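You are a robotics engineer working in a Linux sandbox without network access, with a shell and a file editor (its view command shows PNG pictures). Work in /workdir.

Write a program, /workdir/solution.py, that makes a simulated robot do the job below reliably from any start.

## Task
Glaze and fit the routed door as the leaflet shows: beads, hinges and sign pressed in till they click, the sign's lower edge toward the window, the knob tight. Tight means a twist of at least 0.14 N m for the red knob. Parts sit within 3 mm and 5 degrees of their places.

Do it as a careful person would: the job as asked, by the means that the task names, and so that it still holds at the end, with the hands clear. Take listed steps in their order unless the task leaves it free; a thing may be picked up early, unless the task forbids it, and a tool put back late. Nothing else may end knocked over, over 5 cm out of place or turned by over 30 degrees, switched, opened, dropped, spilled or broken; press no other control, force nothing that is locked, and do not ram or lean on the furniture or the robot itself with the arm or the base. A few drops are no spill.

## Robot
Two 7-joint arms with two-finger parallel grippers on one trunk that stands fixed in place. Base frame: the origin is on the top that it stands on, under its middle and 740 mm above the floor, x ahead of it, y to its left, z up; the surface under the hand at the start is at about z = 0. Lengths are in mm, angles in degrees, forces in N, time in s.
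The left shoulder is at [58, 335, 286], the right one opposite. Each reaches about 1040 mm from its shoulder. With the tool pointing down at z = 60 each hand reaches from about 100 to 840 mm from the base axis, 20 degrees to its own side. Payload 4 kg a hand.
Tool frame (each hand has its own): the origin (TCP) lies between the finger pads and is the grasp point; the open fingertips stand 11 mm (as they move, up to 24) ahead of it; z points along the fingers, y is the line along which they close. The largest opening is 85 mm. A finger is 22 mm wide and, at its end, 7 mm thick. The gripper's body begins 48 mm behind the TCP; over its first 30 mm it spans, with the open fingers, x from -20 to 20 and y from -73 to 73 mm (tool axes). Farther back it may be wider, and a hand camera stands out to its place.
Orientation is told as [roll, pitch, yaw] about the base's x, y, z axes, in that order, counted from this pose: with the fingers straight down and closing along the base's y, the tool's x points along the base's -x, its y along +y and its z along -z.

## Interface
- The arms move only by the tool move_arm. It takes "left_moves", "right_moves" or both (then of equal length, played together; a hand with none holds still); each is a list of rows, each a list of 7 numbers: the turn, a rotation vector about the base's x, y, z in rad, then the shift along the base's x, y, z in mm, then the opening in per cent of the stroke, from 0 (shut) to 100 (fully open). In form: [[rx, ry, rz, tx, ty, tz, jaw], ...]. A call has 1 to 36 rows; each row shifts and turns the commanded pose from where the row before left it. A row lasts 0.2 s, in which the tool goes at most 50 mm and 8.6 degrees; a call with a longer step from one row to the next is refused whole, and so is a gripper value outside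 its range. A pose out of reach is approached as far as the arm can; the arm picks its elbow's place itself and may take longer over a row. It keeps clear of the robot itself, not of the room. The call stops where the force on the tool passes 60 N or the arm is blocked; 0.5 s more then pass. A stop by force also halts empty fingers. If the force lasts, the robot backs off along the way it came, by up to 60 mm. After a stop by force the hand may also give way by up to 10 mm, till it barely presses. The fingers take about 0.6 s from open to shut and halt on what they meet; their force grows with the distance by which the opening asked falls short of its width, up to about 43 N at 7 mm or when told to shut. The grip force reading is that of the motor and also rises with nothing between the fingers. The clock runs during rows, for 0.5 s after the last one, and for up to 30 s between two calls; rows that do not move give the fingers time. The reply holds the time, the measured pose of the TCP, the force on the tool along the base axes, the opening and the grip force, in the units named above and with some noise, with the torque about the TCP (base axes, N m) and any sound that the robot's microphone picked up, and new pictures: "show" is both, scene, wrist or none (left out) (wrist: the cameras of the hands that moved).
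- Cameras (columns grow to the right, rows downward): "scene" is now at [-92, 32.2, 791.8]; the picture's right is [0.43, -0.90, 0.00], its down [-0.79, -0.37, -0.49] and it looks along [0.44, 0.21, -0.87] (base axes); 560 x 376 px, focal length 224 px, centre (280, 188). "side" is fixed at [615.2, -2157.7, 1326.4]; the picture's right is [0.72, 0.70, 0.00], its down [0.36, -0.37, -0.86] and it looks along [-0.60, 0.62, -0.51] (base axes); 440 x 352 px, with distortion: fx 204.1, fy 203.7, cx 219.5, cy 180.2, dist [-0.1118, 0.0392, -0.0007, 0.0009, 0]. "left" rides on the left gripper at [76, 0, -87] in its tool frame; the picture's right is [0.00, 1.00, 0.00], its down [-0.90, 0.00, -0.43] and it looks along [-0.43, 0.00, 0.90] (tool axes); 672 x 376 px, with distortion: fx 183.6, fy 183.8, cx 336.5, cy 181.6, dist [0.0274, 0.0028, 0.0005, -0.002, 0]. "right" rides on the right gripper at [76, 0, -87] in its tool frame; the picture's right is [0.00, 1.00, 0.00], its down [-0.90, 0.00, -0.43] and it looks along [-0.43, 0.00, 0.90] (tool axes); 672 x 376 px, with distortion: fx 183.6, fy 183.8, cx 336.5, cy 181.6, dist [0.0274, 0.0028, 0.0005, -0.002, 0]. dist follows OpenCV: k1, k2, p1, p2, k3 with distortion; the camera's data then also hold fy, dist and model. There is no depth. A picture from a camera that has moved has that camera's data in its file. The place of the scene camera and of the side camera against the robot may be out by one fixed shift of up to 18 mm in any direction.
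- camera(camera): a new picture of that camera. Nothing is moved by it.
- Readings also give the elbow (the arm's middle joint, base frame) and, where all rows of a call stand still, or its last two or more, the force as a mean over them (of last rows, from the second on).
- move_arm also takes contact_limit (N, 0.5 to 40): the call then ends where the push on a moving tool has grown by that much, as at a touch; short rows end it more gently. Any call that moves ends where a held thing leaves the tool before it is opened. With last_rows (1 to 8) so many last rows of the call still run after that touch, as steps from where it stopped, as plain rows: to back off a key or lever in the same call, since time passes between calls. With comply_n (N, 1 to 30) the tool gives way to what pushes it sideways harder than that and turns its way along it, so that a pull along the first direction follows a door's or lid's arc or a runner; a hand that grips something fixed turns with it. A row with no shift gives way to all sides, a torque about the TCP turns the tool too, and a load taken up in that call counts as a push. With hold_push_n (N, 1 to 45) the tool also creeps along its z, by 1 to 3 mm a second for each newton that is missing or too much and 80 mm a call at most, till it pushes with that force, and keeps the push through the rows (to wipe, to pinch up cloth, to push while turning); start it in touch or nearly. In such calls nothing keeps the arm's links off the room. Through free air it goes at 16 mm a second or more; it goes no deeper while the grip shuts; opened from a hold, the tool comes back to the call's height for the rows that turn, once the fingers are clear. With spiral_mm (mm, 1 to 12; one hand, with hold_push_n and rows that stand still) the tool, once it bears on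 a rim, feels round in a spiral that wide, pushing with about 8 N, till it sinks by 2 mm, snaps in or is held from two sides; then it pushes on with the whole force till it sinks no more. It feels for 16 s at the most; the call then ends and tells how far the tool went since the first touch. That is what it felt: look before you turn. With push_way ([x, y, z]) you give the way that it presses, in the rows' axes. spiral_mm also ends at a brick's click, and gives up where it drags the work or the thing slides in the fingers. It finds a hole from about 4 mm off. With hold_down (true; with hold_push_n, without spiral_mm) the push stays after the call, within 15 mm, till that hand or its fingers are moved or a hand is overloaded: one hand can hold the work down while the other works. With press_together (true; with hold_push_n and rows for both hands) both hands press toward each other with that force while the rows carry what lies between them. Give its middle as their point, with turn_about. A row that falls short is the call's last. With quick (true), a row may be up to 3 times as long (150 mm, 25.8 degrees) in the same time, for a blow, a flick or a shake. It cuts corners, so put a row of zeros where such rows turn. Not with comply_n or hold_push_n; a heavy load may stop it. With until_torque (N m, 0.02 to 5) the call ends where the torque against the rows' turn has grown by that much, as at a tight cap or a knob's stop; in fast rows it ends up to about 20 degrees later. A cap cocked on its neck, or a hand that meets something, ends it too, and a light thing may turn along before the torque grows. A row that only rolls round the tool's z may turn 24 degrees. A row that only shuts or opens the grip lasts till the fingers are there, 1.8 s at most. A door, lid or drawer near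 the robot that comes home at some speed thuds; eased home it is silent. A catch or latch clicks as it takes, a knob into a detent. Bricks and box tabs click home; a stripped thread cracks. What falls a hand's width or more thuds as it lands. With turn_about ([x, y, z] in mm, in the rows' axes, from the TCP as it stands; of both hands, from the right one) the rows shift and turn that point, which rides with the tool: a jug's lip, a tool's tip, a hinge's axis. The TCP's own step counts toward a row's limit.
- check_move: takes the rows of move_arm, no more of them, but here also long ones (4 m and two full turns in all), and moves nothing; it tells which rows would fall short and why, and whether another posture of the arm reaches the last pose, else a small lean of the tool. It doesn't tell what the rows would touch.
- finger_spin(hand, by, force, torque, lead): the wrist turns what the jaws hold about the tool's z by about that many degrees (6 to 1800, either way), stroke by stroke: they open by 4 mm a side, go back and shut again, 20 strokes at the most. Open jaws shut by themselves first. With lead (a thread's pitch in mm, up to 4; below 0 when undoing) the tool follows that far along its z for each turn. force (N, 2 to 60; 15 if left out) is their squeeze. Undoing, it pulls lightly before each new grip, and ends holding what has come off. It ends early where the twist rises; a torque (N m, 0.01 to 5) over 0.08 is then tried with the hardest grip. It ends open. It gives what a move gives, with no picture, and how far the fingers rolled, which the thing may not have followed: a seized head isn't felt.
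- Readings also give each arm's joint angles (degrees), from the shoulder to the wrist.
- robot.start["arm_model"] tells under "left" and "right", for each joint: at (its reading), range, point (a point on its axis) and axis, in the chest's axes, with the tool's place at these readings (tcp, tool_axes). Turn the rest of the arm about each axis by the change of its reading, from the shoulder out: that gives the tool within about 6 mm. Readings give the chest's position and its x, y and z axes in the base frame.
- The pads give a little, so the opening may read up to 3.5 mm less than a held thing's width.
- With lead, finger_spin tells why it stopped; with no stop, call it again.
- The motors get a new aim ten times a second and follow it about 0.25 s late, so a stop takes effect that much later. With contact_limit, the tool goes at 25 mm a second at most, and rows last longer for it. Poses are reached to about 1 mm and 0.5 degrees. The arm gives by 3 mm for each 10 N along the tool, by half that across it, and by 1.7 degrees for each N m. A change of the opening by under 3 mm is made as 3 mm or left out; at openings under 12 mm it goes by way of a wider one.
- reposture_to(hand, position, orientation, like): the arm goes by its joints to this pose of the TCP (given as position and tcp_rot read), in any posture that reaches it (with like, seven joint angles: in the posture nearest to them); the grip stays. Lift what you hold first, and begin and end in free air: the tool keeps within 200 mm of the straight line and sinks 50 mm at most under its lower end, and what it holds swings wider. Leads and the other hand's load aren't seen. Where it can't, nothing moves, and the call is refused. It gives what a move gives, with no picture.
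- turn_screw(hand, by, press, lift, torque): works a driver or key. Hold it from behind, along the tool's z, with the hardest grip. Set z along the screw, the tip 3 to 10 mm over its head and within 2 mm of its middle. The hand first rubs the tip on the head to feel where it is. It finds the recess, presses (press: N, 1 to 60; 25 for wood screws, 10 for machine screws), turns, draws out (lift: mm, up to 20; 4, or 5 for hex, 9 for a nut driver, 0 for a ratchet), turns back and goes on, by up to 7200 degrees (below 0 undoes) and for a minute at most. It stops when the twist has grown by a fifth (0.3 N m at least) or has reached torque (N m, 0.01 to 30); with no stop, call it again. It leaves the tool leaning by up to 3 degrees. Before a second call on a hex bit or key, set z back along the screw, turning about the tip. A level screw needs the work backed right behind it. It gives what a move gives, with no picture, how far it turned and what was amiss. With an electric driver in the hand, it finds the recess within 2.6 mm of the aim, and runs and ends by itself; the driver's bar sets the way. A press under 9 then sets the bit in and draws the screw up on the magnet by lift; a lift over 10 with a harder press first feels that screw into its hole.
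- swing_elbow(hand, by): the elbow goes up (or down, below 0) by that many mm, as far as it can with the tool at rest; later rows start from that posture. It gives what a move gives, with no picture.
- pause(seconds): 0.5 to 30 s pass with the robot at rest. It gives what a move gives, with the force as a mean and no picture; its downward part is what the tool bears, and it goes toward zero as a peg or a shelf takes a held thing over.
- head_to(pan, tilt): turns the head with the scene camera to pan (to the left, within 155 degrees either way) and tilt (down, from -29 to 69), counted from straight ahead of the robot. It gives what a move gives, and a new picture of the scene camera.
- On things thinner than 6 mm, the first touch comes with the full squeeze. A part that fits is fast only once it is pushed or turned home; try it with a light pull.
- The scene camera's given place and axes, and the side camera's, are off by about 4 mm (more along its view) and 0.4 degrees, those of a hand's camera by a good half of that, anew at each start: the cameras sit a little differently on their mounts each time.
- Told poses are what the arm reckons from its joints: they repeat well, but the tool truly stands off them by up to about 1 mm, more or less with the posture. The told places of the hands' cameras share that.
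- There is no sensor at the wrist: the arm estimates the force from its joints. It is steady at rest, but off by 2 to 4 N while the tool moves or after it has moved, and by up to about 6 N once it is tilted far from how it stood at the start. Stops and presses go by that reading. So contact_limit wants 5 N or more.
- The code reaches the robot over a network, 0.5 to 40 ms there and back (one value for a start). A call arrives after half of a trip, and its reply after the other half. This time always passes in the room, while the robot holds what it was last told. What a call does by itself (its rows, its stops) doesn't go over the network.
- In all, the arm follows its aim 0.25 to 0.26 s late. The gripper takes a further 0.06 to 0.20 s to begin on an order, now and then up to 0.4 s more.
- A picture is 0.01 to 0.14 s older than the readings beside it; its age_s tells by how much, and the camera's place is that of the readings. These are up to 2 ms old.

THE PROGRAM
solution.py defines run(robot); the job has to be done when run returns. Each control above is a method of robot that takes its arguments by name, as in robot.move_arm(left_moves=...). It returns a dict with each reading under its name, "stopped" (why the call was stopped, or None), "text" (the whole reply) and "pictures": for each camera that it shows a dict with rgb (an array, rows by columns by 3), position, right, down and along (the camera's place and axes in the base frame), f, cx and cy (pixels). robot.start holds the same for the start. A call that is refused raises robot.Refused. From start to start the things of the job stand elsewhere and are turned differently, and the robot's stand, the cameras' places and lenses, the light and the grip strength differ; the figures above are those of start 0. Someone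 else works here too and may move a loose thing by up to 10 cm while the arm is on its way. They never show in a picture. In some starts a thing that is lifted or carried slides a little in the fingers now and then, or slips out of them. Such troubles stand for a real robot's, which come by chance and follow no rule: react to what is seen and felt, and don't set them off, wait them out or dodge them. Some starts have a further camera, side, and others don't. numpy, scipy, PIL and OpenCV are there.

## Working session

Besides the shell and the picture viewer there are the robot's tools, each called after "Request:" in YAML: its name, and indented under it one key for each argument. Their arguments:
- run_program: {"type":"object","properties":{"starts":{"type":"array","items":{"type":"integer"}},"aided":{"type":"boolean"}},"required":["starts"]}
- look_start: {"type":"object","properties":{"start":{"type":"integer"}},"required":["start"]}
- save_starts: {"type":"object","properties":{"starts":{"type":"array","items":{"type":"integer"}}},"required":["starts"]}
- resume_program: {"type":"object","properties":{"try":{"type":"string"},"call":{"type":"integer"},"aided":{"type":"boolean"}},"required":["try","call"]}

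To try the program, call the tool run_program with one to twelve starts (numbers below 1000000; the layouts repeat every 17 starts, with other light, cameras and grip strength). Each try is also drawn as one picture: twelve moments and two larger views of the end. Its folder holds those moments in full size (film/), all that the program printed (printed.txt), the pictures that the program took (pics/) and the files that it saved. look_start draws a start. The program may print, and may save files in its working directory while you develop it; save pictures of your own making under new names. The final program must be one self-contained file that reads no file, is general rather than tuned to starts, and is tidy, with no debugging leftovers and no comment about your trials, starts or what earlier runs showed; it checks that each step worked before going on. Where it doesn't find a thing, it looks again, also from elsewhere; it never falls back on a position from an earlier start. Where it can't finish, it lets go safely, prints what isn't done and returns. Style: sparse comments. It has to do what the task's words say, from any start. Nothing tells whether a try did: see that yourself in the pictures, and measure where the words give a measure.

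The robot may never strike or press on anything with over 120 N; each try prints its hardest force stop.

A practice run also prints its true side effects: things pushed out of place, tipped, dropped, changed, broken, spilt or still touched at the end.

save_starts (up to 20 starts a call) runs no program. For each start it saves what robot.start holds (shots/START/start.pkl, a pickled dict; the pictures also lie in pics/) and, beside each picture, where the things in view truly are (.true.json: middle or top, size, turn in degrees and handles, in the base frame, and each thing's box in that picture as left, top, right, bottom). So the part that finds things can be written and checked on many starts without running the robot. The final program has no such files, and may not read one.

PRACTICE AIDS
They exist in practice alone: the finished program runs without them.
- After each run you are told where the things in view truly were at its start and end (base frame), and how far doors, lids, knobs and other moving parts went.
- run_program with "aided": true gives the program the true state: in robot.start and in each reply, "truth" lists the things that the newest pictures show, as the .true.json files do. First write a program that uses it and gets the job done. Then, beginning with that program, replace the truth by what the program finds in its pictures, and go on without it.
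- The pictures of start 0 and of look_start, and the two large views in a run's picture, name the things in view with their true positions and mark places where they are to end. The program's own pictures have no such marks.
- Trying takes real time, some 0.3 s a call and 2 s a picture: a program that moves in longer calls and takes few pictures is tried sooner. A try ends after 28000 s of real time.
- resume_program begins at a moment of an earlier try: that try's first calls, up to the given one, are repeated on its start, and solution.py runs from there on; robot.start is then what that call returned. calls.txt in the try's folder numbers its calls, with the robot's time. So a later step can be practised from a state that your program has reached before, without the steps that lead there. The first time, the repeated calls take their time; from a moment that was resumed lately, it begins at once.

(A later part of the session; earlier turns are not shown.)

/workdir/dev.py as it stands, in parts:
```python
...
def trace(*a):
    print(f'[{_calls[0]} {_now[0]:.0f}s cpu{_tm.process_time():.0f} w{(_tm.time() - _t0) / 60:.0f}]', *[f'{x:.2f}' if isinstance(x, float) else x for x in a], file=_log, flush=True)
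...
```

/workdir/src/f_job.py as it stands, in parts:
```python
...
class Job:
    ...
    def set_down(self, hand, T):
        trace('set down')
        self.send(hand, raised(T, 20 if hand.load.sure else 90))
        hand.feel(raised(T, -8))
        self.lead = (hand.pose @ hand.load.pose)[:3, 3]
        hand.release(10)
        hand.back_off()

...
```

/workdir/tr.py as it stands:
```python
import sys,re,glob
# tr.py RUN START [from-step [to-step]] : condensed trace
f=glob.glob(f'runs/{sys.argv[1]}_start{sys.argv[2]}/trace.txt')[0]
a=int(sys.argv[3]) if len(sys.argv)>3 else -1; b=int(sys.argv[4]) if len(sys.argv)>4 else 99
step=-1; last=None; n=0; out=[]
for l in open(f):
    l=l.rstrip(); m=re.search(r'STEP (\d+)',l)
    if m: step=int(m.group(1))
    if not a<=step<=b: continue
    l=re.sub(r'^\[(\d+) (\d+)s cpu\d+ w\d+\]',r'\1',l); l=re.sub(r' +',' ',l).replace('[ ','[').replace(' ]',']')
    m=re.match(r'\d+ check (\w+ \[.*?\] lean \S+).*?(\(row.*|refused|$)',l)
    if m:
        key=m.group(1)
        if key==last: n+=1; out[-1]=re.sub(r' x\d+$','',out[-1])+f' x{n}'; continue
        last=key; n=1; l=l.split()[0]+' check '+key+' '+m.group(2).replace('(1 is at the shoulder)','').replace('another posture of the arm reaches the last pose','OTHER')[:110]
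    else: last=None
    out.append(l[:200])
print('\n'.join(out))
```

Request:
run_program:
  starts: [1,2,4,5,6,7,8,9,10,11,12,15]

```text
start 1: the program ran to its end; ended at 998 s after 735 calls; force stops 0; side effects: none; picture: runs/026_start1/film.png
truly, at the start (base frame, mm): window pane middle [115.0, 583.0, 22.0], turned 6.0 degrees; long glazing bead middle [246.0, 120.0, 9.0], turned 2.0 degrees; long glazing bead middle [289.0, 61.0, 9.0], turned -2.0 degrees; short glazing bead middle [470.0, 0.0, 6.0], turned -171.0 degrees; short glazing bead middle [245.0, -38.0, 6.0], turned -59.0 degrees; knock-in hinge middle [298.0, 547.0, 13.0], turned -106.0 degrees; knock-in hinge middle [376.0, 580.0, 13.0], turned 125.0 degrees; red knob middle [375.0, -137.0, 16.0], turned 95.0 degrees; leaflet middle [529.0, -580.0, 133.0], turned -90.0 degrees; hinge side middle [260.0, -335.0, 47.0], turned 180.0 degrees; grooved shelf middle [260.0, -298.0, 42.0], turned -90.0 degrees; plain side middle [260.0, -386.0, 41.0], turned 180.0 degrees; grooved shelf middle [260.0, -254.0, 42.0], turned -90.0 degrees; end board middle [260.0, -210.0, 46.0], turned -90.0 degrees; board stand middle [260.0, -276.0, 15.0], turned -90.0 degrees; hinge block middle [290.0, 700.0, 8.0], turned -90.0 degrees
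truly, at the end (base frame, mm): window pane middle [250.0, 309.0, 21.0], turned -90.0 degrees; long glazing bead middle [303.0, 310.0, 25.0], turned -90.0 degrees; long glazing bead middle [198.0, 310.0, 25.0], turned -90.0 degrees; short glazing bead middle [250.0, 221.0, 25.0], turned 90.0 degrees; short glazing bead middle [251.0, 399.0, 25.0], turned 90.0 degrees; first aid sign middle [251.0, 433.0, 27.0], turned -90.0 degrees; knock-in hinge middle [337.0, 395.0, 31.0], turned -90.0 degrees; knock-in hinge middle [337.0, 225.0, 31.0], turned -90.0 degrees; red knob middle [170.0, 310.0, 46.0], turned 56.0 degrees; hinge block middle [290.0, 700.0, 8.0], turned -90.0 degrees; guard rail middle [145.0, -580.0, 6.0], turned 0.0 degrees; pane rest middle [138.0, 574.0, 7.0], turned 0.0 degrees; guard rail middle [100.0, -675.0, 6.0], turned 0.0 degrees; door rest middle [260.0, -845.0, 9.0], turned 0.0 degrees; leaflet middle [529.0, -580.0, 133.0], turned -90.0 degrees; guard rail middle [100.0, -485.0, 6.0], turned 0.0 degrees
solution.py:1024: RuntimeWarning: overflow encountered in multiply
  self.halo = (30 - chart.cell * cv2.distanceTransform((self.tops < 60).astype(np.uint8), cv2.DIST_L2, 3)).clip(0)
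Stopped: the knob could not be tightened. Not done: knob.

start 2: the program ran to its end; ended at 983 s after 542 calls; force stops 0; side effects: none; picture: runs/026_start2/film.png
truly, at the start (base frame, mm): window pane middle [300.0, 463.0, 22.0], turned 3.0 degrees; long glazing bead middle [395.0, 0.0, 9.0], turned -4.0 degrees; long glazing bead middle [390.0, -36.0, 9.0], turned 0.0 degrees; short glazing bead middle [214.0, -143.0, 6.0], turned -158.0 degrees; short glazing bead middle [460.0, -171.0, 6.0], turned 106.0 degrees; first aid sign middle [359.0, -150.0, 6.0], turned 168.0 degrees; knock-in hinge middle [349.0, 628.0, 20.0], turned -128.0 degrees; knock-in hinge middle [436.0, 465.0, 13.0], turned 81.0 degrees; pane rest middle [300.0, 463.0, 7.0], turned 3.0 degrees; hinge block middle [386.0, 584.0, 8.0], turned -86.0 degrees; routed door frame middle [350.0, 210.0, 21.0], turned -90.0 degrees; leaflet middle [630.0, 178.0, 133.0], turned -91.0 degrees; end board middle [360.0, -266.0, 46.0], turned -90.0 degrees
truly, at the end (base frame, mm): window pane middle [350.0, 209.0, 21.0], turned 89.0 degrees; long glazing bead middle [403.0, 209.0, 25.0], turned -90.0 degrees; long glazing bead middle [298.0, 210.0, 25.0], turned -90.0 degrees; short glazing bead middle [350.0, 120.0, 25.0], turned 89.0 degrees; short glazing bead middle [351.0, 299.0, 25.0], turned -90.0 degrees; first aid sign middle [351.0, 332.0, 27.0], turned -90.0 degrees; knock-in hinge middle [436.0, 124.0, 31.0], turned -90.0 degrees; knock-in hinge middle [437.0, 294.0, 31.0], turned -91.0 degrees; red knob middle [270.0, 210.0, 40.0], turned 172.0 degrees; guard rail middle [245.0, -680.0, 6.0], turned 0.0 degrees; guard rail middle [200.0, -585.0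, 6.0], turned 0.0 degrees; plain side middle [360.0, -486.0, 41.0], turned 180.0 degrees; guard rail middle [200.0, -775.0, 6.0], turned 0.0 degrees; hinge block middle [386.0, 584.0, 8.0], turned -86.0 degrees; hinge side middle [360.0, -435.0, 47.0], turned 180.0 degrees; pane rest middle [300.0, 463.0, 7.0], turned 3.0 degrees
solution.py:1024: RuntimeWarning: overflow encountered in multiply
  self.halo = (30 - chart.cell * cv2.distanceTransform((self.tops < 60).astype(np.uint8), cv2.DIST_L2, 3)).clip(0)

start 4: the program ran to its end; ended at 1316 s after 778 calls; force stops 0; side effects: none; picture: runs/026_start4/film.png
truly, at the start (base frame, mm): window pane middle [284.0, 412.0, 22.0], turned -11.0 degrees; long glazing bead middle [303.0, -60.0, 9.0], turned -1.0 degrees; long glazing bead middle [307.0, -111.0, 9.0], turned -1.0 degrees; short glazing bead middle [309.0, -220.0, 6.0], turned -129.0 degrees; first aid sign middle [131.0, 246.0, 6.0], turned 179.0 degrees; knock-in hinge middle [554.0, 431.0, 13.0], turned -104.0 degrees; knock-in hinge middle [537.0, 572.0, 13.0], turned 65.0 degrees; leaflet middle [564.0, 61.0, 133.0], turned -87.0 degrees; routed door frame middle [300.0, 160.0, 21.0], turned -90.0 degrees; hinge block middle [340.0, 550.0, 8.0], turned -90.0 degrees; pane rest middle [284.0, 412.0, 7.0], turned -11.0 degrees; end board middle [310.0, -316.0, 46.0], turned -90.0 degrees; end board middle [310.0, -360.0, 46.0], turned -90.0 degrees
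truly, at the end (base frame, mm): window pane middle [301.0, 160.0, 21.0], turned -90.0 degrees; long glazing bead middle [248.0, 160.0, 25.0], turned -90.0 degrees; long glazing bead middle [352.0, 159.0, 25.0], turned 90.0 degrees; short glazing bead middle [299.0, 70.0, 25.0], turned 90.0 degrees; short glazing bead middle [301.0, 249.0, 25.0], turned 90.0 degrees; first aid sign middle [301.0, 283.0, 27.0], turned -90.0 degrees; knock-in hinge middle [387.0, 244.0, 31.0], turned -91.0 degrees; knock-in hinge middle [386.0, 74.0, 31.0], turned -91.0 degrees; red knob middle [220.0, 160.0, 40.0], turned 87.0 degrees; hinge block middle [340.0, 550.0, 8.0], turned -90.0 degrees; pane rest middle [284.0, 412.0, 7.0], turned -11.0 degrees; plain side middle [310.0, -536.0, 41.0], turned 180.0 degrees; hinge side middle [310.0, -485.0, 47.0], turned 180.0 degrees; guard rail middle [150.0, -635.0, 6.0], turned 0.0 degrees; guard rail middle [195.0, -730.0, 6.0], turned 0.0 degrees; grooved shelf middle [310.0, -448.0, 42.0], turned -90.0 degrees
solution.py:1024: RuntimeWarning: overflow encountered in multiply
  self.halo = (30 - chart.cell * cv2.distanceTransform((self.tops < 60).astype(np.uint8), cv2.DIST_L2, 3)).clip(0)

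start 5: the program ran to its end; ended at 331 s after 290 calls; force stops 0; side effects: none; picture: runs/026_start5/film.png
truly, at the start (base frame, mm): window pane middle [250.0, 552.0, 21.0], turned -172.0 degrees; long glazing bead middle [178.0, 350.0, 6.0], turned -97.0 degrees; long glazing bead middle [124.0, 86.0, 6.0], turned -79.0 degrees; short glazing bead middle [308.0, 14.0, 6.0], turned -6.0 degrees; short glazing bead middle [419.0, -56.0, 6.0], turned 83.0 degrees; first aid sign middle [423.0, 73.0, 6.0], turned 112.0 degrees; knock-in hinge middle [214.0, 736.0, 13.0], turned 154.0 degrees; knock-in hinge middle [487.0, 592.0, 13.0], turned 88.0 degrees; red knob middle [230.0, -18.0, 16.0], turned 158.0 degrees; leaflet middle [613.0, 290.0, 133.0], turned -86.0 degrees; end board middle [360.0, -166.0, 46.0], turned -90.0 degrees; routed door frame middle [350.0, 310.0, 21.0], turned -90.0 degrees; pane rest middle [316.0, 576.0, 7.0], turned 6.0 degrees; end board middle [360.0, -210.0, 46.0], turned -90.0 degrees; hinge block middle [390.0, 700.0, 8.0], turned -90.0 degrees; grooved shelf middle [360.0, -254.0, 42.0], turned -90.0 degrees
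truly, at the end (base frame, mm): window pane middle [350.0, 309.0, 21.0], turned 90.0 degrees; long glazing bead middle [178.0, 350.0, 6.0], turned -97.0 degrees; long glazing bead middle [124.0, 86.0, 6.0], turned -79.0 degrees; short glazing bead middle [308.0, 14.0, 6.0], turned -6.0 degrees; short glazing bead middle [419.0, -56.0, 6.0], turned 83.0 degrees; first aid sign middle [423.0, 73.0, 6.0], turned 112.0 degrees; knock-in hinge middle [214.0, 736.0, 13.0], turned 154.0 degrees; knock-in hinge middle [487.0, 592.0, 13.0], turned 88.0 degrees; red knob middle [230.0, -18.0, 16.0], turned 158.0 degrees; guard rail middle [200.0, -675.0, 6.0], turned 0.0 degrees; guard rail middle [245.0, -580.0, 6.0], turned 0.0 degrees; pane rest middle [316.0, 576.0, 7.0], turned 6.0 degrees; hinge block middle [390.0, 700.0, 8.0], turned -90.0 degrees; guard rail middle [200.0, -485.0, 6.0], turned 0.0 degrees; door rest middle [360.0, -845.0, 9.0], turned 0.0 degrees; plain side middle [360.0, -386.0, 41.0], turned 180.0 degrees
solution.py:1024: RuntimeWarning: overflow encountered in multiply
  self.halo = (30 - chart.cell * cv2.distanceTransform((self.tops < 60).astype(np.uint8), cv2.DIST_L2, 3)).clip(0)
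Stopped: the long bead could not be reached. Not done: long bead, long bead, short bead, short bead, sign, hinge, hinge, knob.

start 6: the program ran to its end; ended at 393 s after 300 calls; force stops 0; side effects: none; picture: runs/026_start6/film.png
truly, at the start (base frame, mm): window pane middle [192.0, 440.0, 18.0], turned 177.0 degrees; long glazing bead middle [371.0, 20.0, 9.0], turned -1.0 degrees; long glazing bead middle [360.0, -34.0, 9.0], turned -8.0 degrees; short glazing bead middle [377.0, -126.0, 6.0], turned -158.0 degrees; short glazing bead middle [599.0, -99.0, 6.0], turned -102.0 degrees; first aid sign middle [191.0, 0.0, 6.0], turned -46.0 degrees; knock-in hinge middle [423.0, 427.0, 13.0], turned 177.0 degrees; knock-in hinge middle [502.0, 472.0, 13.0], turned 127.0 degrees; red knob middle [281.0, -163.0, 16.0], turned -101.0 degrees; end board middle [360.0, -266.0, 46.0], turned -90.0 degrees; end board middle [360.0, -310.0, 46.0], turned -90.0 degrees; leaflet middle [612.0, 161.0, 133.0], turned -93.0 degrees; routed door frame middle [350.0, 210.0, 21.0], turned -90.0 degrees; grooved shelf middle [360.0, -354.0, 42.0], turned -90.0 degrees; pane rest middle [284.0, 473.0, 7.0], turned 5.0 degrees; grooved shelf middle [360.0, -398.0, 42.0], turned -90.0 degrees
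truly, at the end (base frame, mm): window pane middle [350.0, 209.0, 21.0], turned 90.0 degrees; long glazing bead middle [403.0, 209.0, 25.0], turned 90.0 degrees; long glazing bead middle [298.0, 209.0, 25.0], turned 90.0 degrees; short glazing bead middle [599.0, -99.0, 6.0], turned -102.0 degrees; first aid sign middle [191.0, 0.0, 6.0], turned -46.0 degrees; guard rail middle [245.0, -680.0, 6.0], turned 0.0 degrees; guard rail middle [200.0, -585.0, 6.0], turned 0.0 degrees; plain side middle [360.0, -486.0, 41.0], turned 180.0 degrees; guard rail middle [200.0, -775.0, 6.0], turned 0.0 degrees; hinge block middle [390.0, 600.0, 8.0], turned -90.0 degrees; pane rest middle [284.0, 473.0, 7.0], turned 5.0 degrees; hinge side middle [360.0, -435.0, 47.0], turned 180.0 degrees; grooved shelf middle [360.0, -398.0, 42.0], turned -90.0 degrees; grooved shelf middle [360.0, -354.0, 42.0], turned -90.0 degrees; board stand middle [360.0, -376.0, 15.0], turned -90.0 degrees; end board middle [360.0, -310.0, 46.0], turned -90.0 degrees
solution.py:1024: RuntimeWarning: overflow encountered in multiply
  self.halo = (30 - chart.cell * cv2.distanceTransform((self.tops < 60).astype(np.uint8), cv2.DIST_L2, 3)).clip(0)
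Stopped: the short bead could not be reached. Not done: short bead, short bead, sign, hinge, hinge, knob.

start 7: the program ran to its end; ended at 1020 s after 545 calls; force stops 0; side effects: none; picture: runs/026_start7/film.png
truly, at the start (base frame, mm): window pane middle [231.0, 429.0, 17.0], turned 4.0 degrees; long glazing bead middle [236.0, -53.0, 6.0], turned -9.0 degrees; long glazing bead middle [463.0, -97.0, 6.0], turned 177.0 degrees; short glazing bead middle [477.0, -247.0, 6.0], turned 114.0 degrees; short glazing bead middle [168.0, -233.0, 6.0], turned -126.0 degrees; first aid sign middle [322.0, -188.0, 6.0], turned -32.0 degrees; knock-in hinge middle [571.0, 506.0, 13.0], turned 111.0 degrees; red knob middle [95.0, -155.0, 16.0], turned 129.0 degrees; pane rest middle [352.0, 426.0, 7.0], turned 7.0 degrees; leaflet middle [537.0, 195.0, 133.0], turned -90.0 degrees; hinge block middle [254.0, 564.0, 8.0], turned -90.0 degrees; end board middle [310.0, -316.0, 46.0], turned -90.0 degrees; end board middle [310.0, -360.0, 46.0], turned -90.0 degrees; routed door frame middle [300.0, 160.0, 21.0], turned -90.0 degrees
truly, at the end (base frame, mm): window pane middle [301.0, 160.0, 21.0], turned -90.0 degrees; long glazing bead middle [353.0, 159.0, 25.0], turned 90.0 degrees; long glazing bead middle [249.0, 159.0, 25.0], turned 90.0 degrees; short glazing bead middle [301.0, 249.0, 25.0], turned -90.0 degrees; short glazing bead middle [301.0, 70.0, 25.0], turned 90.0 degrees; first aid sign middle [301.0, 282.0, 27.0], turned -90.0 degrees; knock-in hinge middle [388.0, 244.0, 31.0], turned -90.0 degrees; knock-in hinge middle [387.0, 74.0, 31.0], turned -89.0 degrees; red knob middle [221.0, 159.0, 40.0], turned -145.0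 degrees; hinge block middle [254.0, 564.0, 8.0], turned -90.0 degrees; plain side middle [310.0, -536.0, 41.0], turned 180.0 degrees; pane rest middle [352.0, 426.0, 7.0], turned 8.0 degrees; hinge side middle [310.0, -485.0, 47.0], turned 180.0 degrees; guard rail middle [150.0, -635.0, 6.0], turned 0.0 degrees; guard rail middle [195.0, -730.0, 6.0], turned 0.0 degrees; grooved shelf middle [310.0, -448.0, 42.0], turned -90.0 degrees
solution.py:1024: RuntimeWarning: overflow encountered in multiply
  self.halo = (30 - chart.cell * cv2.distanceTransform((self.tops < 60).astype(np.uint8), cv2.DIST_L2, 3)).clip(0)

start 8: the program ran to its end; ended at 944 s after 530 calls; force stops 0; side effects: none; picture: runs/026_start8/film.png
truly, at the start (base frame, mm): window pane middle [273.0, 454.0, 22.0], turned -171.0 degrees; long glazing bead middle [345.0, 13.0, 9.0], turned -2.0 degrees; long glazing bead middle [386.0, -46.0, 9.0], turned 9.0 degrees; short glazing bead middle [501.0, -187.0, 6.0], turned 52.0 degrees; short glazing bead middle [375.0, -108.0, 6.0], turned 75.0 degrees; first aid sign middle [137.0, -15.0, 6.0], turned -140.0 degrees; knock-in hinge middle [471.0, 410.0, 13.0], turned 157.0 degrees; knock-in hinge middle [275.0, 595.0, 13.0], turned 63.0 degrees; red knob middle [378.0, -167.0, 16.0], turned -145.0 degrees; pane rest middle [295.0, 477.0, 7.0], turned 13.0 degrees; hinge block middle [390.0, 600.0, 8.0], turned -90.0 degrees; end board middle [360.0, -266.0, 46.0], turned -90.0 degrees; routed door frame middle [350.0, 210.0, 21.0], turned -90.0 degrees; leaflet middle [615.0, 154.0, 133.0], turned -93.0 degrees; end board middle [360.0, -310.0, 46.0], turned -90.0 degrees; grooved shelf middle [360.0, -354.0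, 42.0], turned -90.0 degrees
truly, at the end (base frame, mm): window pane middle [350.0, 209.0, 21.0], turned 90.0 degrees; long glazing bead middle [402.0, 209.0, 25.0], turned 90.0 degrees; long glazing bead middle [298.0, 210.0, 25.0], turned -90.0 degrees; short glazing bead middle [350.0, 299.0, 25.0], turned -90.0 degrees; short glazing bead middle [349.0, 120.0, 25.0], turned -90.0 degrees; first aid sign middle [350.0, 332.0, 27.0], turned -90.0 degrees; knock-in hinge middle [437.0, 294.0, 31.0], turned -90.0 degrees; knock-in hinge middle [436.0, 124.0, 31.0], turned -90.0 degrees; red knob middle [270.0, 210.0, 40.0], turned -32.0 degrees; guard rail middle [245.0, -680.0, 6.0], turned 0.0 degrees; guard rail middle [200.0, -585.0, 6.0], turned 0.0 degrees; plain side middle [360.0, -486.0, 41.0], turned 180.0 degrees; guard rail middle [200.0, -775.0, 6.0], turned 0.0 degrees; hinge block middle [390.0, 600.0, 8.0], turned -90.0 degrees; pane rest middle [295.0, 477.0, 7.0], turned 13.0 degrees; hinge side middle [360.0, -435.0, 47.0], turned 180.0 degrees
solution.py:1024: RuntimeWarning: overflow encountered in multiply
  self.halo = (30 - chart.cell * cv2.distanceTransform((self.tops < 60).astype(np.uint8), cv2.DIST_L2, 3)).clip(0)

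start 9: the program ran to its end; ended at 1755 s after 1080 calls; force stops 0; side effects: none; picture: runs/026_start9/film.png
truly, at the start (base frame, mm): window pane middle [277.0, 408.0, 22.0], turned -170.0 degrees; long glazing bead middle [307.0, -44.0, 9.0], turned -5.0 degrees; long glazing bead middle [330.0, -100.0, 9.0], turned 0.0 degrees; short glazing bead middle [341.0, -182.0, 6.0], turned -137.0 degrees; short glazing bead middle [160.0, -125.0, 6.0], turned 68.0 degrees; knock-in hinge middle [456.0, 569.0, 13.0], turned -164.0 degrees; red knob middle [423.0, -145.0, 16.0], turned 139.0 degrees; hinge block middle [340.0, 550.0, 8.0], turned -90.0 degrees; pane rest middle [301.0, 433.0, 7.0], turned 21.0 degrees; leaflet middle [555.0, 111.0, 133.0], turned -87.0 degrees; routed door frame middle [300.0, 160.0, 21.0], turned -90.0 degrees; end board middle [310.0, -316.0, 46.0], turned -90.0 degrees; end board middle [310.0, -360.0, 46.0], turned -90.0 degrees
truly, at the end (base frame, mm): window pane middle [301.0, 160.0, 21.0], turned 90.0 degrees; long glazing bead middle [352.0, 159.0, 25.0], turned -90.0 degrees; long glazing bead middle [248.0, 160.0, 25.0], turned 90.0 degrees; short glazing bead middle [300.0, 249.0, 25.0], turned -90.0 degrees; short glazing bead middle [299.0, 70.0, 25.0], turned 90.0 degrees; first aid sign middle [300.0, 283.0, 27.0], turned -90.0 degrees; knock-in hinge middle [386.0, 74.0, 31.0], turned -90.0 degrees; knock-in hinge middle [387.0, 244.0, 31.0], turned -90.0 degrees; red knob middle [220.0, 160.0, 40.0], turned 149.0 degrees; hinge block middle [340.0, 550.0, 8.0], turned -90.0 degrees; pane rest middle [301.0, 433.0, 7.0], turned 21.0 degrees; plain side middle [310.0, -536.0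, 41.0], turned 180.0 degrees; hinge side middle [310.0, -485.0, 47.0], turned 180.0 degrees; guard rail middle [150.0, -635.0, 6.0], turned 0.0 degrees; guard rail middle [195.0, -730.0, 6.0], turned 0.0 degrees; grooved shelf middle [310.0, -448.0, 42.0], turned -90.0 degrees
solution.py:1024: RuntimeWarning: overflow encountered in multiply
  self.halo = (30 - chart.cell * cv2.distanceTransform((self.tops < 60).astype(np.uint8), cv2.DIST_L2, 3)).clip(0)

start 10: the program ran to its end; ended at 241 s after 193 calls; force stops 0; side effects: none; picture: runs/026_start10/film.png
truly, at the start (base frame, mm): window pane middle [343.0, 481.0, 22.0], turned -2.0 degrees; long glazing bead middle [286.0, 29.0, 6.0], turned -176.0 degrees; long glazing bead middle [177.0, 287.0, 6.0], turned 80.0 degrees; short glazing bead middle [475.0, -188.0, 6.0], turned 82.0 degrees; short glazing bead middle [421.0, -64.0, 6.0], turned -41.0 degrees; first aid sign middle [275.0, -65.0, 6.0], turned -150.0 degrees; knock-in hinge middle [339.0, 594.0, 13.0], turned 11.0 degrees; knock-in hinge middle [536.0, 638.0, 19.0], turned 94.0 degrees; red knob middle [168.0, -143.0, 16.0], turned 33.0 degrees; pane rest middle [343.0, 481.0, 7.0], turned -2.0 degrees; leaflet middle [616.0, 256.0, 133.0], turned -86.0 degrees; routed door frame middle [350.0, 210.0, 21.0], turned -90.0 degrees; hinge block middle [455.0, 635.0, 8.0], turned -79.0 degrees
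truly, at the end (base frame, mm): window pane middle [351.0, 210.0, 21.0], turned 90.0 degrees; long glazing bead middle [286.0, 29.0, 6.0], turned -176.0 degrees; long glazing bead middle [177.0, 287.0, 6.0], turned 80.0 degrees; short glazing bead middle [421.0, -64.0, 6.0], turned -41.0 degrees; first aid sign middle [275.0, -65.0, 6.0], turned -150.0 degrees; knock-in hinge middle [339.0, 594.0, 13.0], turned 11.0 degrees; knock-in hinge middle [536.0, 638.0, 19.0], turned 94.0 degrees; red knob middle [168.0, -143.0, 16.0], turned 33.0 degrees; guard rail middle [245.0, -680.0, 6.0], turned 0.0 degrees; guard rail middle [200.0, -585.0, 6.0], turned 0.0 degrees; plain side middle [360.0, -486.0, 41.0], turned 180.0 degrees; guard rail middle [200.0, -775.0, 6.0], turned 0.0 degrees; hinge side middle [360.0, -435.0, 47.0], turned 180.0 degrees; pane rest middle [343.0, 481.0, 7.0], turned -2.0 degrees; hinge block middle [455.0, 635.0, 8.0], turned -79.0 degrees; grooved shelf middle [360.0, -398.0, 42.0], turned -90.0 degrees
solution.py:1024: RuntimeWarning: overflow encountered in multiply
  self.halo = (30 - chart.cell * cv2.distanceTransform((self.tops < 60).astype(np.uint8), cv2.DIST_L2, 3)).clip(0)
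Stopped: the long bead could not be reached. Not done: long bead, long bead, short bead, short bead, sign, hinge, hinge, knob.

start 11: the program ran to its end; ended at 963 s after 524 calls; force stops 0; side effects: none; picture: runs/026_start11/film.png
truly, at the start (base frame, mm): window pane middle [257.0, 462.0, 20.0], turned -171.0 degrees; long glazing bead middle [318.0, -6.0, 9.0], turned 11.0 degrees; long glazing bead middle [574.0, -58.0, 6.0], turned 164.0 degrees; short glazing bead middle [419.0, -96.0, 6.0], turned -172.0 degrees; short glazing bead middle [556.0, -241.0, 6.0], turned -108.0 degrees; first aid sign middle [143.0, 148.0, 6.0], turned 88.0 degrees; knock-in hinge middle [278.0, 592.0, 13.0], turned -98.0 degrees; knock-in hinge middle [447.0, 454.0, 13.0], turned 159.0 degrees; red knob middle [256.0, -183.0, 16.0], turned -109.0 degrees; pane rest middle [333.0, 490.0, 7.0], turned 1.0 degrees; hinge block middle [390.0, 600.0, 8.0], turned -90.0 degrees; leaflet middle [632.0, 225.0, 133.0], turned -90.0 degrees; end board middle [360.0, -266.0, 46.0], turned -90.0 degrees; routed door frame middle [350.0, 210.0, 21.0], turned -90.0 degrees; end board middle [360.0, -310.0, 46.0], turned -90.0 degrees; grooved shelf middle [360.0, -354.0, 42.0], turned -90.0 degrees
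truly, at the end (base frame, mm): window pane middle [350.0, 208.0, 21.0], turned 90.0 degrees; long glazing bead middle [402.0, 209.0, 25.0], turned 90.0 degrees; long glazing bead middle [298.0, 209.0, 25.0], turned 90.0 degrees; short glazing bead middle [350.0, 298.0, 25.0], turned -90.0 degrees; short glazing bead middle [350.0, 120.0, 25.0], turned -90.0 degrees; first aid sign middle [351.0, 332.0, 27.0], turned -90.0 degrees; knock-in hinge middle [436.0, 124.0, 31.0], turned -90.0 degrees; knock-in hinge middle [437.0, 294.0, 31.0], turned -90.0 degrees; red knob middle [270.0, 209.0, 40.0], turned 87.0 degrees; guard rail middle [245.0, -680.0, 6.0], turned 0.0 degrees; guard rail middle [200.0, -585.0, 6.0], turned 0.0 degrees; plain side middle [360.0, -486.0, 41.0], turned 180.0 degrees; guard rail middle [200.0, -775.0, 6.0], turned 0.0 degrees; hinge block middle [390.0, 600.0, 8.0], turned -90.0 degrees; pane rest middle [333.0, 490.0, 7.0], turned 1.0 degrees; hinge side middle [360.0, -435.0, 47.0], turned 180.0 degrees
solution.py:1024: RuntimeWarning: overflow encountered in multiply
  self.halo = (30 - chart.cell * cv2.distanceTransform((self.tops < 60).astype(np.uint8), cv2.DIST_L2, 3)).clip(0)

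start 12: the program ran to its end; ended at 1089 s after 587 calls; force stops 0; side effects: none; picture: runs/026_start12/film.png
truly, at the start (base frame, mm): window pane middle [161.0, 697.0, 20.0], turned -68.0 degrees; long glazing bead middle [215.0, -6.0, 6.0], turned 177.0 degrees; long glazing bead middle [55.0, -140.0, 6.0], turned 87.0 degrees; short glazing bead middle [387.0, -46.0, 9.0], turned -82.0 degrees; short glazing bead middle [355.0, -91.0, 6.0], turned -83.0 degrees; first aid sign middle [389.0, -173.0, 6.0], turned 144.0 degrees; knock-in hinge middle [421.0, 501.0, 13.0], turned 35.0 degrees; knock-in hinge middle [404.0, 577.0, 13.0], turned 129.0 degrees; red knob middle [107.0, -92.0, 16.0], turned -82.0 degrees; leaflet middle [511.0, 213.0, 133.0], turned -90.0 degrees; routed door frame middle [250.0, 210.0, 21.0], turned -90.0 degrees; pane rest middle [255.0, 475.0, 7.0], turned 0.0 degrees; end board middle [260.0, -266.0, 46.0], turned -90.0 degrees; end board middle [260.0, -310.0, 46.0], turned -90.0 degrees; hinge block middle [207.0, 643.0, 8.0], turned -82.0 degrees
truly, at the end (base frame, mm): window pane middle [251.0, 210.0, 21.0], turned -90.0 degrees; long glazing bead middle [302.0, 209.0, 25.0], turned 90.0 degrees; long glazing bead middle [198.0, 210.0, 25.0], turned 90.0 degrees; short glazing bead middle [249.0, 120.0, 25.0], turned 90.0 degrees; short glazing bead middle [251.0, 299.0, 25.0], turned -90.0 degrees; first aid sign middle [251.0, 333.0, 27.0], turned -90.0 degrees; knock-in hinge middle [337.0, 294.0, 31.0], turned -90.0 degrees; knock-in hinge middle [336.0, 124.0, 31.0], turned -90.0 degrees; red knob middle [170.0, 210.0, 40.0], turned -91.0 degrees; hinge block middle [206.0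, 643.0, 8.0], turned -82.0 degrees; plain side middle [260.0, -486.0, 41.0], turned 180.0 degrees; guard rail middle [145.0, -680.0, 6.0], turned 0.0 degrees; hinge side middle [260.0, -435.0, 47.0], turned 180.0 degrees; guard rail middle [100.0, -585.0, 6.0], turned 0.0 degrees; pane rest middle [255.0, 475.0, 7.0], turned 0.0 degrees; guard rail middle [100.0, -775.0, 6.0], turned 0.0 degrees
solution.py:1024: RuntimeWarning: overflow encountered in multiply
  self.halo = (30 - chart.cell * cv2.distanceTransform((self.tops < 60).astype(np.uint8), cv2.DIST_L2, 3)).clip(0)

start 15: the program crashed; ended at 499 s after 471 calls; force stops 0; side effects: glaze short1 is still touched; picture: runs/026_start15/film.png
truly, at the start (base frame, mm): window pane middle [712.0, 298.0, 16.0], turned 33.0 degrees; long glazing bead middle [146.0, 14.0, 9.0], turned -34.0 degrees; long glazing bead middle [165.0, 318.0, 6.0], turned 51.0 degrees; short glazing bead middle [306.0, -206.0, 6.0], turned 68.0 degrees; knock-in hinge middle [482.0, 585.0, 13.0], turned -15.0 degrees; knock-in hinge middle [671.0, 539.0, 13.0], turned 42.0 degrees; red knob middle [243.0, -151.0, 16.0], turned -19.0 degrees; leaflet middle [492.0, 9.0, 133.0], turned -135.0 degrees; routed door frame middle [325.0, 184.0, 21.0], turned -135.0 degrees; pane rest middle [516.0, 368.0, 7.0], turned -45.0 degrees; hinge block middle [643.0, 405.0, 8.0], turned -129.0 degrees
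truly, at the end (base frame, mm): window pane middle [325.0, 184.0, 21.0], turned 45.0 degrees; long glazing bead middle [287.0, 220.0, 25.0], turned -135.0 degrees; long glazing bead middle [361.0, 147.0, 25.0], turned -135.0 degrees; short glazing bead middle [68.0, -134.0, 6.0], turned 55.0 degrees; short glazing bead middle [306.0, -206.0, 6.0], turned 25.0 degrees; first aid sign middle [-20.0, 152.0, 6.0], turned -15.0 degrees; knock-in hinge middle [482.0, 585.0, 13.0], turned -15.0 degrees; red knob middle [243.0, -151.0, 16.0], turned -19.0 degrees; end board middle [-4.0, -160.0, 46.0], turned -135.0 degrees; leaflet middle [492.0, 9.0, 133.0], turned -135.0 degrees; end board middle [-35.0, -191.0, 46.0], turned -135.0 degrees; grooved shelf middle [-66.0, -222.0, 42.0], turned -135.0 degrees; board stand middle [-82.0, -238.0, 15.0], turned -135.0 degrees; routed door frame middle [324.0, 184.0, 21.0], turned -135.0 degrees; grooved shelf middle [-98.0, -253.0, 42.0], turned -135.0 degrees; hinge side middle [-124.0, -279.0, 47.0], turned 135.0 degrees
solution.py:1024: RuntimeWarning: overflow encountered in multiply
  self.halo = (30 - chart.cell * cv2.distanceTransform((self.tops < 60).astype(np.uint8), cv2.DIST_L2, 3)).clip(0)
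dev guard
```

```bash
cd /workdir; cat > sm.py <<'E'
import sys,re,glob
# sm.py RUN [starts] : troubles only
for f in sorted(glob.glob(f'runs/{sys.argv[1]}_start*/trace.txt'),key=lambda f:int(re.search(r'start(\d+)',f).group(1))):
    s=re.search(r'start(\d+)',f).group(1)
    if sys.argv[2:] and s not in sys.argv[2:]: continue
    out=[]; step='-'; last=None; n=0; nchk=nhop=0
    for l in open(f):
        m=re.match(r'\[(\d+) (\d+)s cpu(\d+) w(\d+)\] +(.*)',l)
        if not m: continue
        c,t,cpu,w,txt=m.groups()
        if txt.startswith('STEP'): step=txt.split()[1]
        nchk+=txt.startswith('check'); nhop+=txt.startswith('hop ref')
        if txt.startswith(('TROUBLE','set down','GUARD')) or txt.startswith('>>') and not re.search('snap|torque asked|left the tool',txt):
            txt=re.sub(r' +',' ',txt.replace('TROUBLE ',''))[:90]
            if (step,txt)==last: n+=1; out[-1]=re.sub(r' x\d+$','',out[-1])+f' x{n}'
            else: out.append(f'S{step}@{c} {txt}'); last=(step,txt); n=1
    print(f'== {s}: {c} calls {t}s cpu{cpu} w{w} step {step} checks {nchk} hoprefs {nhop}:', '; '.join(out))
E
python3 sm.py 026
```

```text
== 1: 735 calls 998s cpu74 w23 step 8 checks 0 hoprefs 0: S1@125 the grip on the long bead failed; S7@425 set down; S7@455 the grip on the hinge failed; S8@510 the knob could not be tightened x12
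== 2: 542 calls 983s cpu50 w23 step 8 checks 0 hoprefs 0: S3@170 the short bead slipped out of the left hand; S4@269 the short bead slipped out of the left hand; S4@323 the short bead did not go in; S4@323 set down
== 4: 778 calls 1316s cpu56 w32 step 8 checks 0 hoprefs 0: S1@92 the long bead has moved; S5@600 >> the right tool went since the first touch: [-1.9, 0.4, 0.0]; S6@635 set down
== 5: 290 calls 331s cpu34 w8 step 1 checks 0 hoprefs 0: S1@98 the long bead could not be reached x12
== 6: 300 calls 393s cpu46 w10 step 3 checks 0 hoprefs 0: S2@144 the long bead has moved; S3@197 the short bead could not be reached x12
== 7: 545 calls 1020s cpu40 w24 step 8 checks 0 hoprefs 0: S0@75 >> the left tool went since the first touch: [-1.5, 2.5, -5.9]; S8@480 >> the left tool went since the first touch: [-2.1, 2.0, 0.1]
== 8: 530 calls 944s cpu44 w23 step 8 checks 0 hoprefs 0: S2@126 the long bead has moved; S6@387 the grip on the hinge failed; S8@473 >> the right tool went since the first touch: [-0.8, 1.3, -1.1]
== 9: 1080 calls 1755s cpu91 w41 step 8 checks 0 hoprefs 0: S2@170 the long bead could not be reached x6; S3@490 the short bead could not be reached; S6@943 the grip on the hinge failed
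== 10: 193 calls 241s cpu38 w7 step 1 checks 0 hoprefs 0: S1@90 the long bead could not be reached x12
== 11: 524 calls 963s cpu41 w23 step 8 checks 0 hoprefs 0: S0@65 the pane has moved
== 12: 587 calls 1089s cpu44 w26 step 8 checks 0 hoprefs 0: S3@287 the short bead did not go in; S3@287 set down
== 15: 470 calls 379s cpu138 w16 step 3 checks 200 hoprefs 1: S3@287 set down x2; S3@295 found no way on with the part in hand; S3@311 set down x2; S3@319 found no way on with the part in hand; S3@335 set down x2; S3@343 found no way on with the part in hand; S3@359 set down x2; S3@367 found no way on with the part in hand; S3@383 set down x2; S3@391 found no way on with the part in hand; S3@407 set down x2; S3@415 found no way on with the part in hand; S3@431 set down x2; S3@439 found no way on with the part in hand; S3@455 set down x2; S3@463 found no way on with the part in hand; S3@470 GUARD
```

```bash
cd /workdir; cp -r src old/src_026; for s in 5 10; do python3 tr.py 026 $s 1 1 | grep -v swivel | head -12|cut -c1-170; done; python3 tr.py 026 6 3 3 | grep -v swivel | head -8|cut -c1-170; python3 tr.py 026 9 2 3 | grep -v swivel | grep -v -E "^[0-9]+ (in|wall|down|side|door) "|cut -c1-150 | head -50
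```

```text
81 STEP 1 long bead
98 found long bead [177.73 349.6 5.43] [-81.62 -72.54 58.66] like 0.94 [16, 17, 18] 0.58
98 TROUBLE the long bead could not be reached
114 found long bead [177.34 349.57 4.91] [-80.38 -71.52 59.28] like 0.94 [19, 20, 21] 0.79
114 TROUBLE the long bead could not be reached
131 found long bead [177.65 349.59 5.32] [-81.56 -72.56 58.58] like 0.94 [22, 23, 24] 0.74
131 TROUBLE the long bead could not be reached
148 found long bead [177.6 349.59 5.08] [-80.49 -71.6 59.28] like 0.94 [25, 26, 27] 0.92
148 TROUBLE the long bead could not be reached
165 found long bead [177.66 349.71 5.01] [-79.72 -70.91 59.98] like 0.93 [28, 29, 30] 0.97
165 TROUBLE the long bead could not be reached
182 found long bead [177.52 349.76 5.12] [-80.6 -71.67 59.32] like 0.93 [31, 32, 33] 0.78
81 STEP 1 long bead
90 found long bead [286.18 28.63 5.51] [-89.96 -3.33 3.33] like 0.94 [16, 17, 18] 4.34
90 TROUBLE the long bead could not be reached
99 found long bead [286.2 28.7 5.51] [-89.95 -3.37 3.37] like 0.94 [19, 20, 21] 4.55
99 TROUBLE the long bead could not be reached
108 found long bead [286.13 28.74 5.51] [-89.96 -3.34 3.34] like 0.94 [22, 23, 24] 4.22
108 TROUBLE the long bead could not be reached
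117 found long bead [286.3 28.65 5.51] [-89.95 -3.4 3.4] like 0.95 [25, 26, 27] 4.38
117 TROUBLE the long bead could not be reached
126 found long bead [286.09 28.66 5.51] [-89.95 -3.4 3.4] like 0.95 [28, 29, 30] 4.27
126 TROUBLE the long bead could not be reached
135 found long bead [286.21 28.69 5.5] [-89.95 -3.39 3.39] like 0.95 [31, 32, 33] 4.39
182 STEP 3 short bead
197 found short bead [599.83 -98.45 5.5] [12.25 121.21 121.21] like 0.96 [33, 34, 35] 2.73
197 TROUBLE the short bead could not be reached
206 found short bead [599.81 -98.35 5.5] [12.25 121.2 121.2] like 0.95 [36, 37, 38] 2.64
206 TROUBLE the short bead could not be reached
215 found short bead [599.84 -98.36 5.5] [12.28 121.19 121.19] like 0.97 [39, 40, 41] 2.64
215 TROUBLE the short bead could not be reached
224 found short bead [599.79 -98.31 5.5] [12.26 121.2 121.2] like 0.96 [42, 43, 44] 2.59
110 STEP 2 long bead
124 found long bead [329.96 -100.38 8.5] [0. -0. -0.04] like 0.95 [21, 22, 23] 1.22
124 pick right cost 2.00 lean 0.00 offset 0 fits True
127 pregrasp 24 [-0.38 -0.05 0.07 -0. -0.09 -0.01] like 0.96 0.96
130 shut 10.90 off [-0.23 0.04 -0.32]
143 end [-0.67 2.89 -1.18 0.3 0.1 0.16]
150 touch -1.20
152 secure long bead -1.20 False
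162 found long bead [250.4 161.13 24.08] [-0.25 -0.22 89.96] like 0.87 [26, 27, 28] 0.46
167 touch -1.20
169 secure long bead -1.20 False
170 TROUBLE the long bead could not be reached
179 found long bead [250.29 160.83 23.93] [-0.14 -0.13 89.99] like 0.87 [29, 30, 31] 0.55
184 touch -1.20
186 secure long bead -1.20 False
187 TROUBLE the long bead could not be reached
196 found long bead [250.48 161.13 24.24] [-0.1 -0.1 89.99] like 0.87 [32, 33, 34] 0.45
201 touch -1.20
203 secure long bead -1.20 False
204 TROUBLE the long bead could not be reached
213 found long bead [250.41 160.81 24.21] [0.03 -0.12 90.02] like 0.87 [35, 36, 37] 0.64
218 touch -1.30
220 secure long bead -1.30 False
221 TROUBLE the long bead could not be reached
231 found long bead [250.47 160.89 24.24] [0.04 0.11 89.89] like 0.87 [38, 39, 40] 0.34
236 touch -1.20
236 secure long bead -1.20 False
237 TROUBLE the long bead could not be reached
246 found long bead [250.5 160.59 24.15] [-0.51 -0.48 89.96] like 0.87 [41, 42, 43] 0.14
251 touch -1.20
253 secure long bead -1.20 False
254 TROUBLE the long bead could not be reached
263 found long bead [250.65 161.18 24.28] [-0.16 -0.15 90.] like 0.87 [44, 45, 46] 0.26
263 pick right cost 3.92 lean 11.99 offset -16 fits True
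266 pregrasp 47 [-0.67 -0.43 0.02 -0.01 0.06 0.03] like 0.89 0.89
269 shut 11.20 off [0.11 0.52 0.45]
280 >> heard: snap
280 end [0.43 -1.34 -1.85 0.29 0.6 -0.02]
282 STEP 3 short bead
295 found short bead [340.53 -182.13 5.5] [43.63 99.2 99.2] like 0.96 [49, 50, 51] 2.45
295 pick right cost 16.49 lean 6.00 offset 34 fits False
298 pregrasp 52 [-0.2 0.29 -0.23 0. -0.07 -0.02] like 0.97 0.98
301 shut 16.90 off [0.36 -0.33 0.01]
301 handover [370. 0. 95.] offset 0 pitch 6.00
317 swung 53 [0.12 0.34 -0.72 0.01 -0.52 -0.06] like [np.float64(0.93), np.float64(0.95)]
319 pregrasp 55 [1.41 0.03 -0.24 -0. 0.04 0.12] like 0.93 0.95
322 shut 10.90 off [-0.12 -0.25 -0.64]
346 end [-1.89 2.13 -0.77 0.4 -0.1 -0.25]
353 touch 0.78
355 secure short bead -0.52 False
```

```bash
cd /workdir; python3 tr.py 026 9 2 3 | grep -v swivel | grep -E "^[0-9]+ (in|wall|down|side|end|touch|secure|found|TROUBLE|>>|pick|hando|swung|shut) " |cut -c1-130 | awk '$1<145 || $1>262' | head -120
```

```text
124 found long bead [329.96 -100.38 8.5] [0. -0. -0.04] like 0.95 [21, 22, 23] 1.22
124 pick right cost 2.00 lean 0.00 offset 0 fits True
130 shut 10.90 off [-0.23 0.04 -0.32]
135 in hand 25 [-0. -0.01 -7.16] like 0.96 0.89
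137 in -1 [0.68 0.35 0.45 -0.01 -0. -0.16]
138 wall -0.64 stopped in row 8 (right hand): the force
140 down [-0.42 2.85 -0.18] stopped in row 5 (right hand): the force
142 side [-0.32 2.35 1.12] stopped in row 3 (right hand): the force
143 end [-0.67 2.89 -1.18 0.3 0.1 0.16]
263 found long bead [250.65 161.18 24.28] [-0.16 -0.15 90.] like 0.87 [44, 45, 46] 0.26
263 pick right cost 3.92 lean 11.99 offset -16 fits True
269 shut 11.20 off [0.11 0.52 0.45]
272 in hand 48 [-0. 0. 1.71] like 0.93 0.94
274 in 1 [0.4 -0.4 0.41 0.14 0.1 -0.14]
275 wall 1.50 stopped in row 8 (right hand): the force
277 down [1.22 2.91 1.32] stopped in row 5 (right hand): the force
279 side [1.53 -0.88 1.82]
280 >> heard: snap
280 end [0.43 -1.34 -1.85 0.29 0.6 -0.02]
295 found short bead [340.53 -182.13 5.5] [43.63 99.2 99.2] like 0.96 [49, 50, 51] 2.45
295 pick right cost 16.49 lean 6.00 offset 34 fits False
301 shut 16.90 off [0.36 -0.33 0.01]
317 swung 53 [0.12 0.34 -0.72 0.01 -0.52 -0.06] like [np.float64(0.93), np.float64(0.95)]
322 shut 10.90 off [-0.12 -0.25 -0.64]
338 in hand 56 [0. 0.02 -0.58] like 0.91 0.91
340 in -1 [-0.04 0.25 0.03 0.23 0.02 0.09]
341 wall -1.95 stopped in row 9 (left hand): the force
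343 down [-1.93 2.65 -1.37] stopped in row 10 (left hand): the force
345 side [-1.93 1.75 -0.17] stopped in row 2 (left hand): the force
346 end [-1.89 2.13 -0.77 0.4 -0.1 -0.25]
353 touch 0.78
355 secure short bead -0.52 False
367 found short bead [299.43 245.95 24.21] [-1.57 0.49 -0.44] like 0.94 [57, 58, 59] -0.16
373 touch -0.32
375 secure short bead -0.42 False
376 pick right cost 86.29 lean 6.00 offset 0 fits False
388 shut 11.20 off [0.2 -0.38 -0.39]
405 swung 61 [0.66 0.83 1.21 -0.01 0. 0.15] like [np.float64(0.96), np.float64(0.89)]
410 shut 16.90 off [-0.5 0.4 -0.68]
435 swung 64 [-0.35 0.05 -0.61 -0.02 1.18 0.09] like [np.float64(0.92), np.float64(0.96)]
440 shut 11.20 off [0.13 0.65 -0.11]
457 in hand 67 [-0. 0.02 -0.61] like 0.93 0.93
459 in 1 [-0.02 0.11 0.41 -0.04 -0.08 -0.12]
460 wall 2.45 stopped in row 9 (right hand): the force
462 down [1.95 1.89 -0.83] stopped in row 11 (right hand): the forc
464 side [2.08 -1.71 -0.73]
465 end [2.02 -1.67 -3.03 0.3 -0.1 -0.]
472 touch -1.30
474 secure short bead -1.20 False
490 found short bead [300.6 248.89 23.51] [-9.31 -0.37 -0.07] like 0.86 [68, 69, 70] -0.51
490 TROUBLE the short bead could not be reached
500 found short bead [297.02 250.04 23.15] [0.82 0.08 -0.15] like 0.92 [71, 72, 73] -0.25
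507 touch -0.62
509 secure short bead -0.62 False
510 pick right cost 85.96 lean 6.00 offset 0 fits False
521 shut 11.20 off [-0.37 0.68 -0.26]
538 swung 75 [3.57 0.47 1.05 0.02 0.16 0.05] like [np.float64(0.97), np.float64(0.9)]
543 shut 17.20 off [0.31 -0.77 -0.23]
567 swung 78 [-0.65 0.22 -0.56 -0.02 0.28 -0.05] like [np.float64(0.9), np.float64(0.97)]
572 shut 10.90 off [-0.14 -0.39 -0.74]
591 in hand 81 [0. 0.02 -0.88] like 0.93 0.94
593 in -1 [-0.26 0.5 0.3 -0.06 -0.08 -0.19]
594 wall -2.66 stopped in row 9 (right hand): the force
596 down [-2.22 2.69 -0.27] stopped in row 9 (right hand): the force
598 side [-2.02 -0.51 -0.17] stopped in row 7 (right hand): the force
599 >> heard: snap
599 end [-1.57 -0.01 -1.66 0.2 -0.1 0.12]
```

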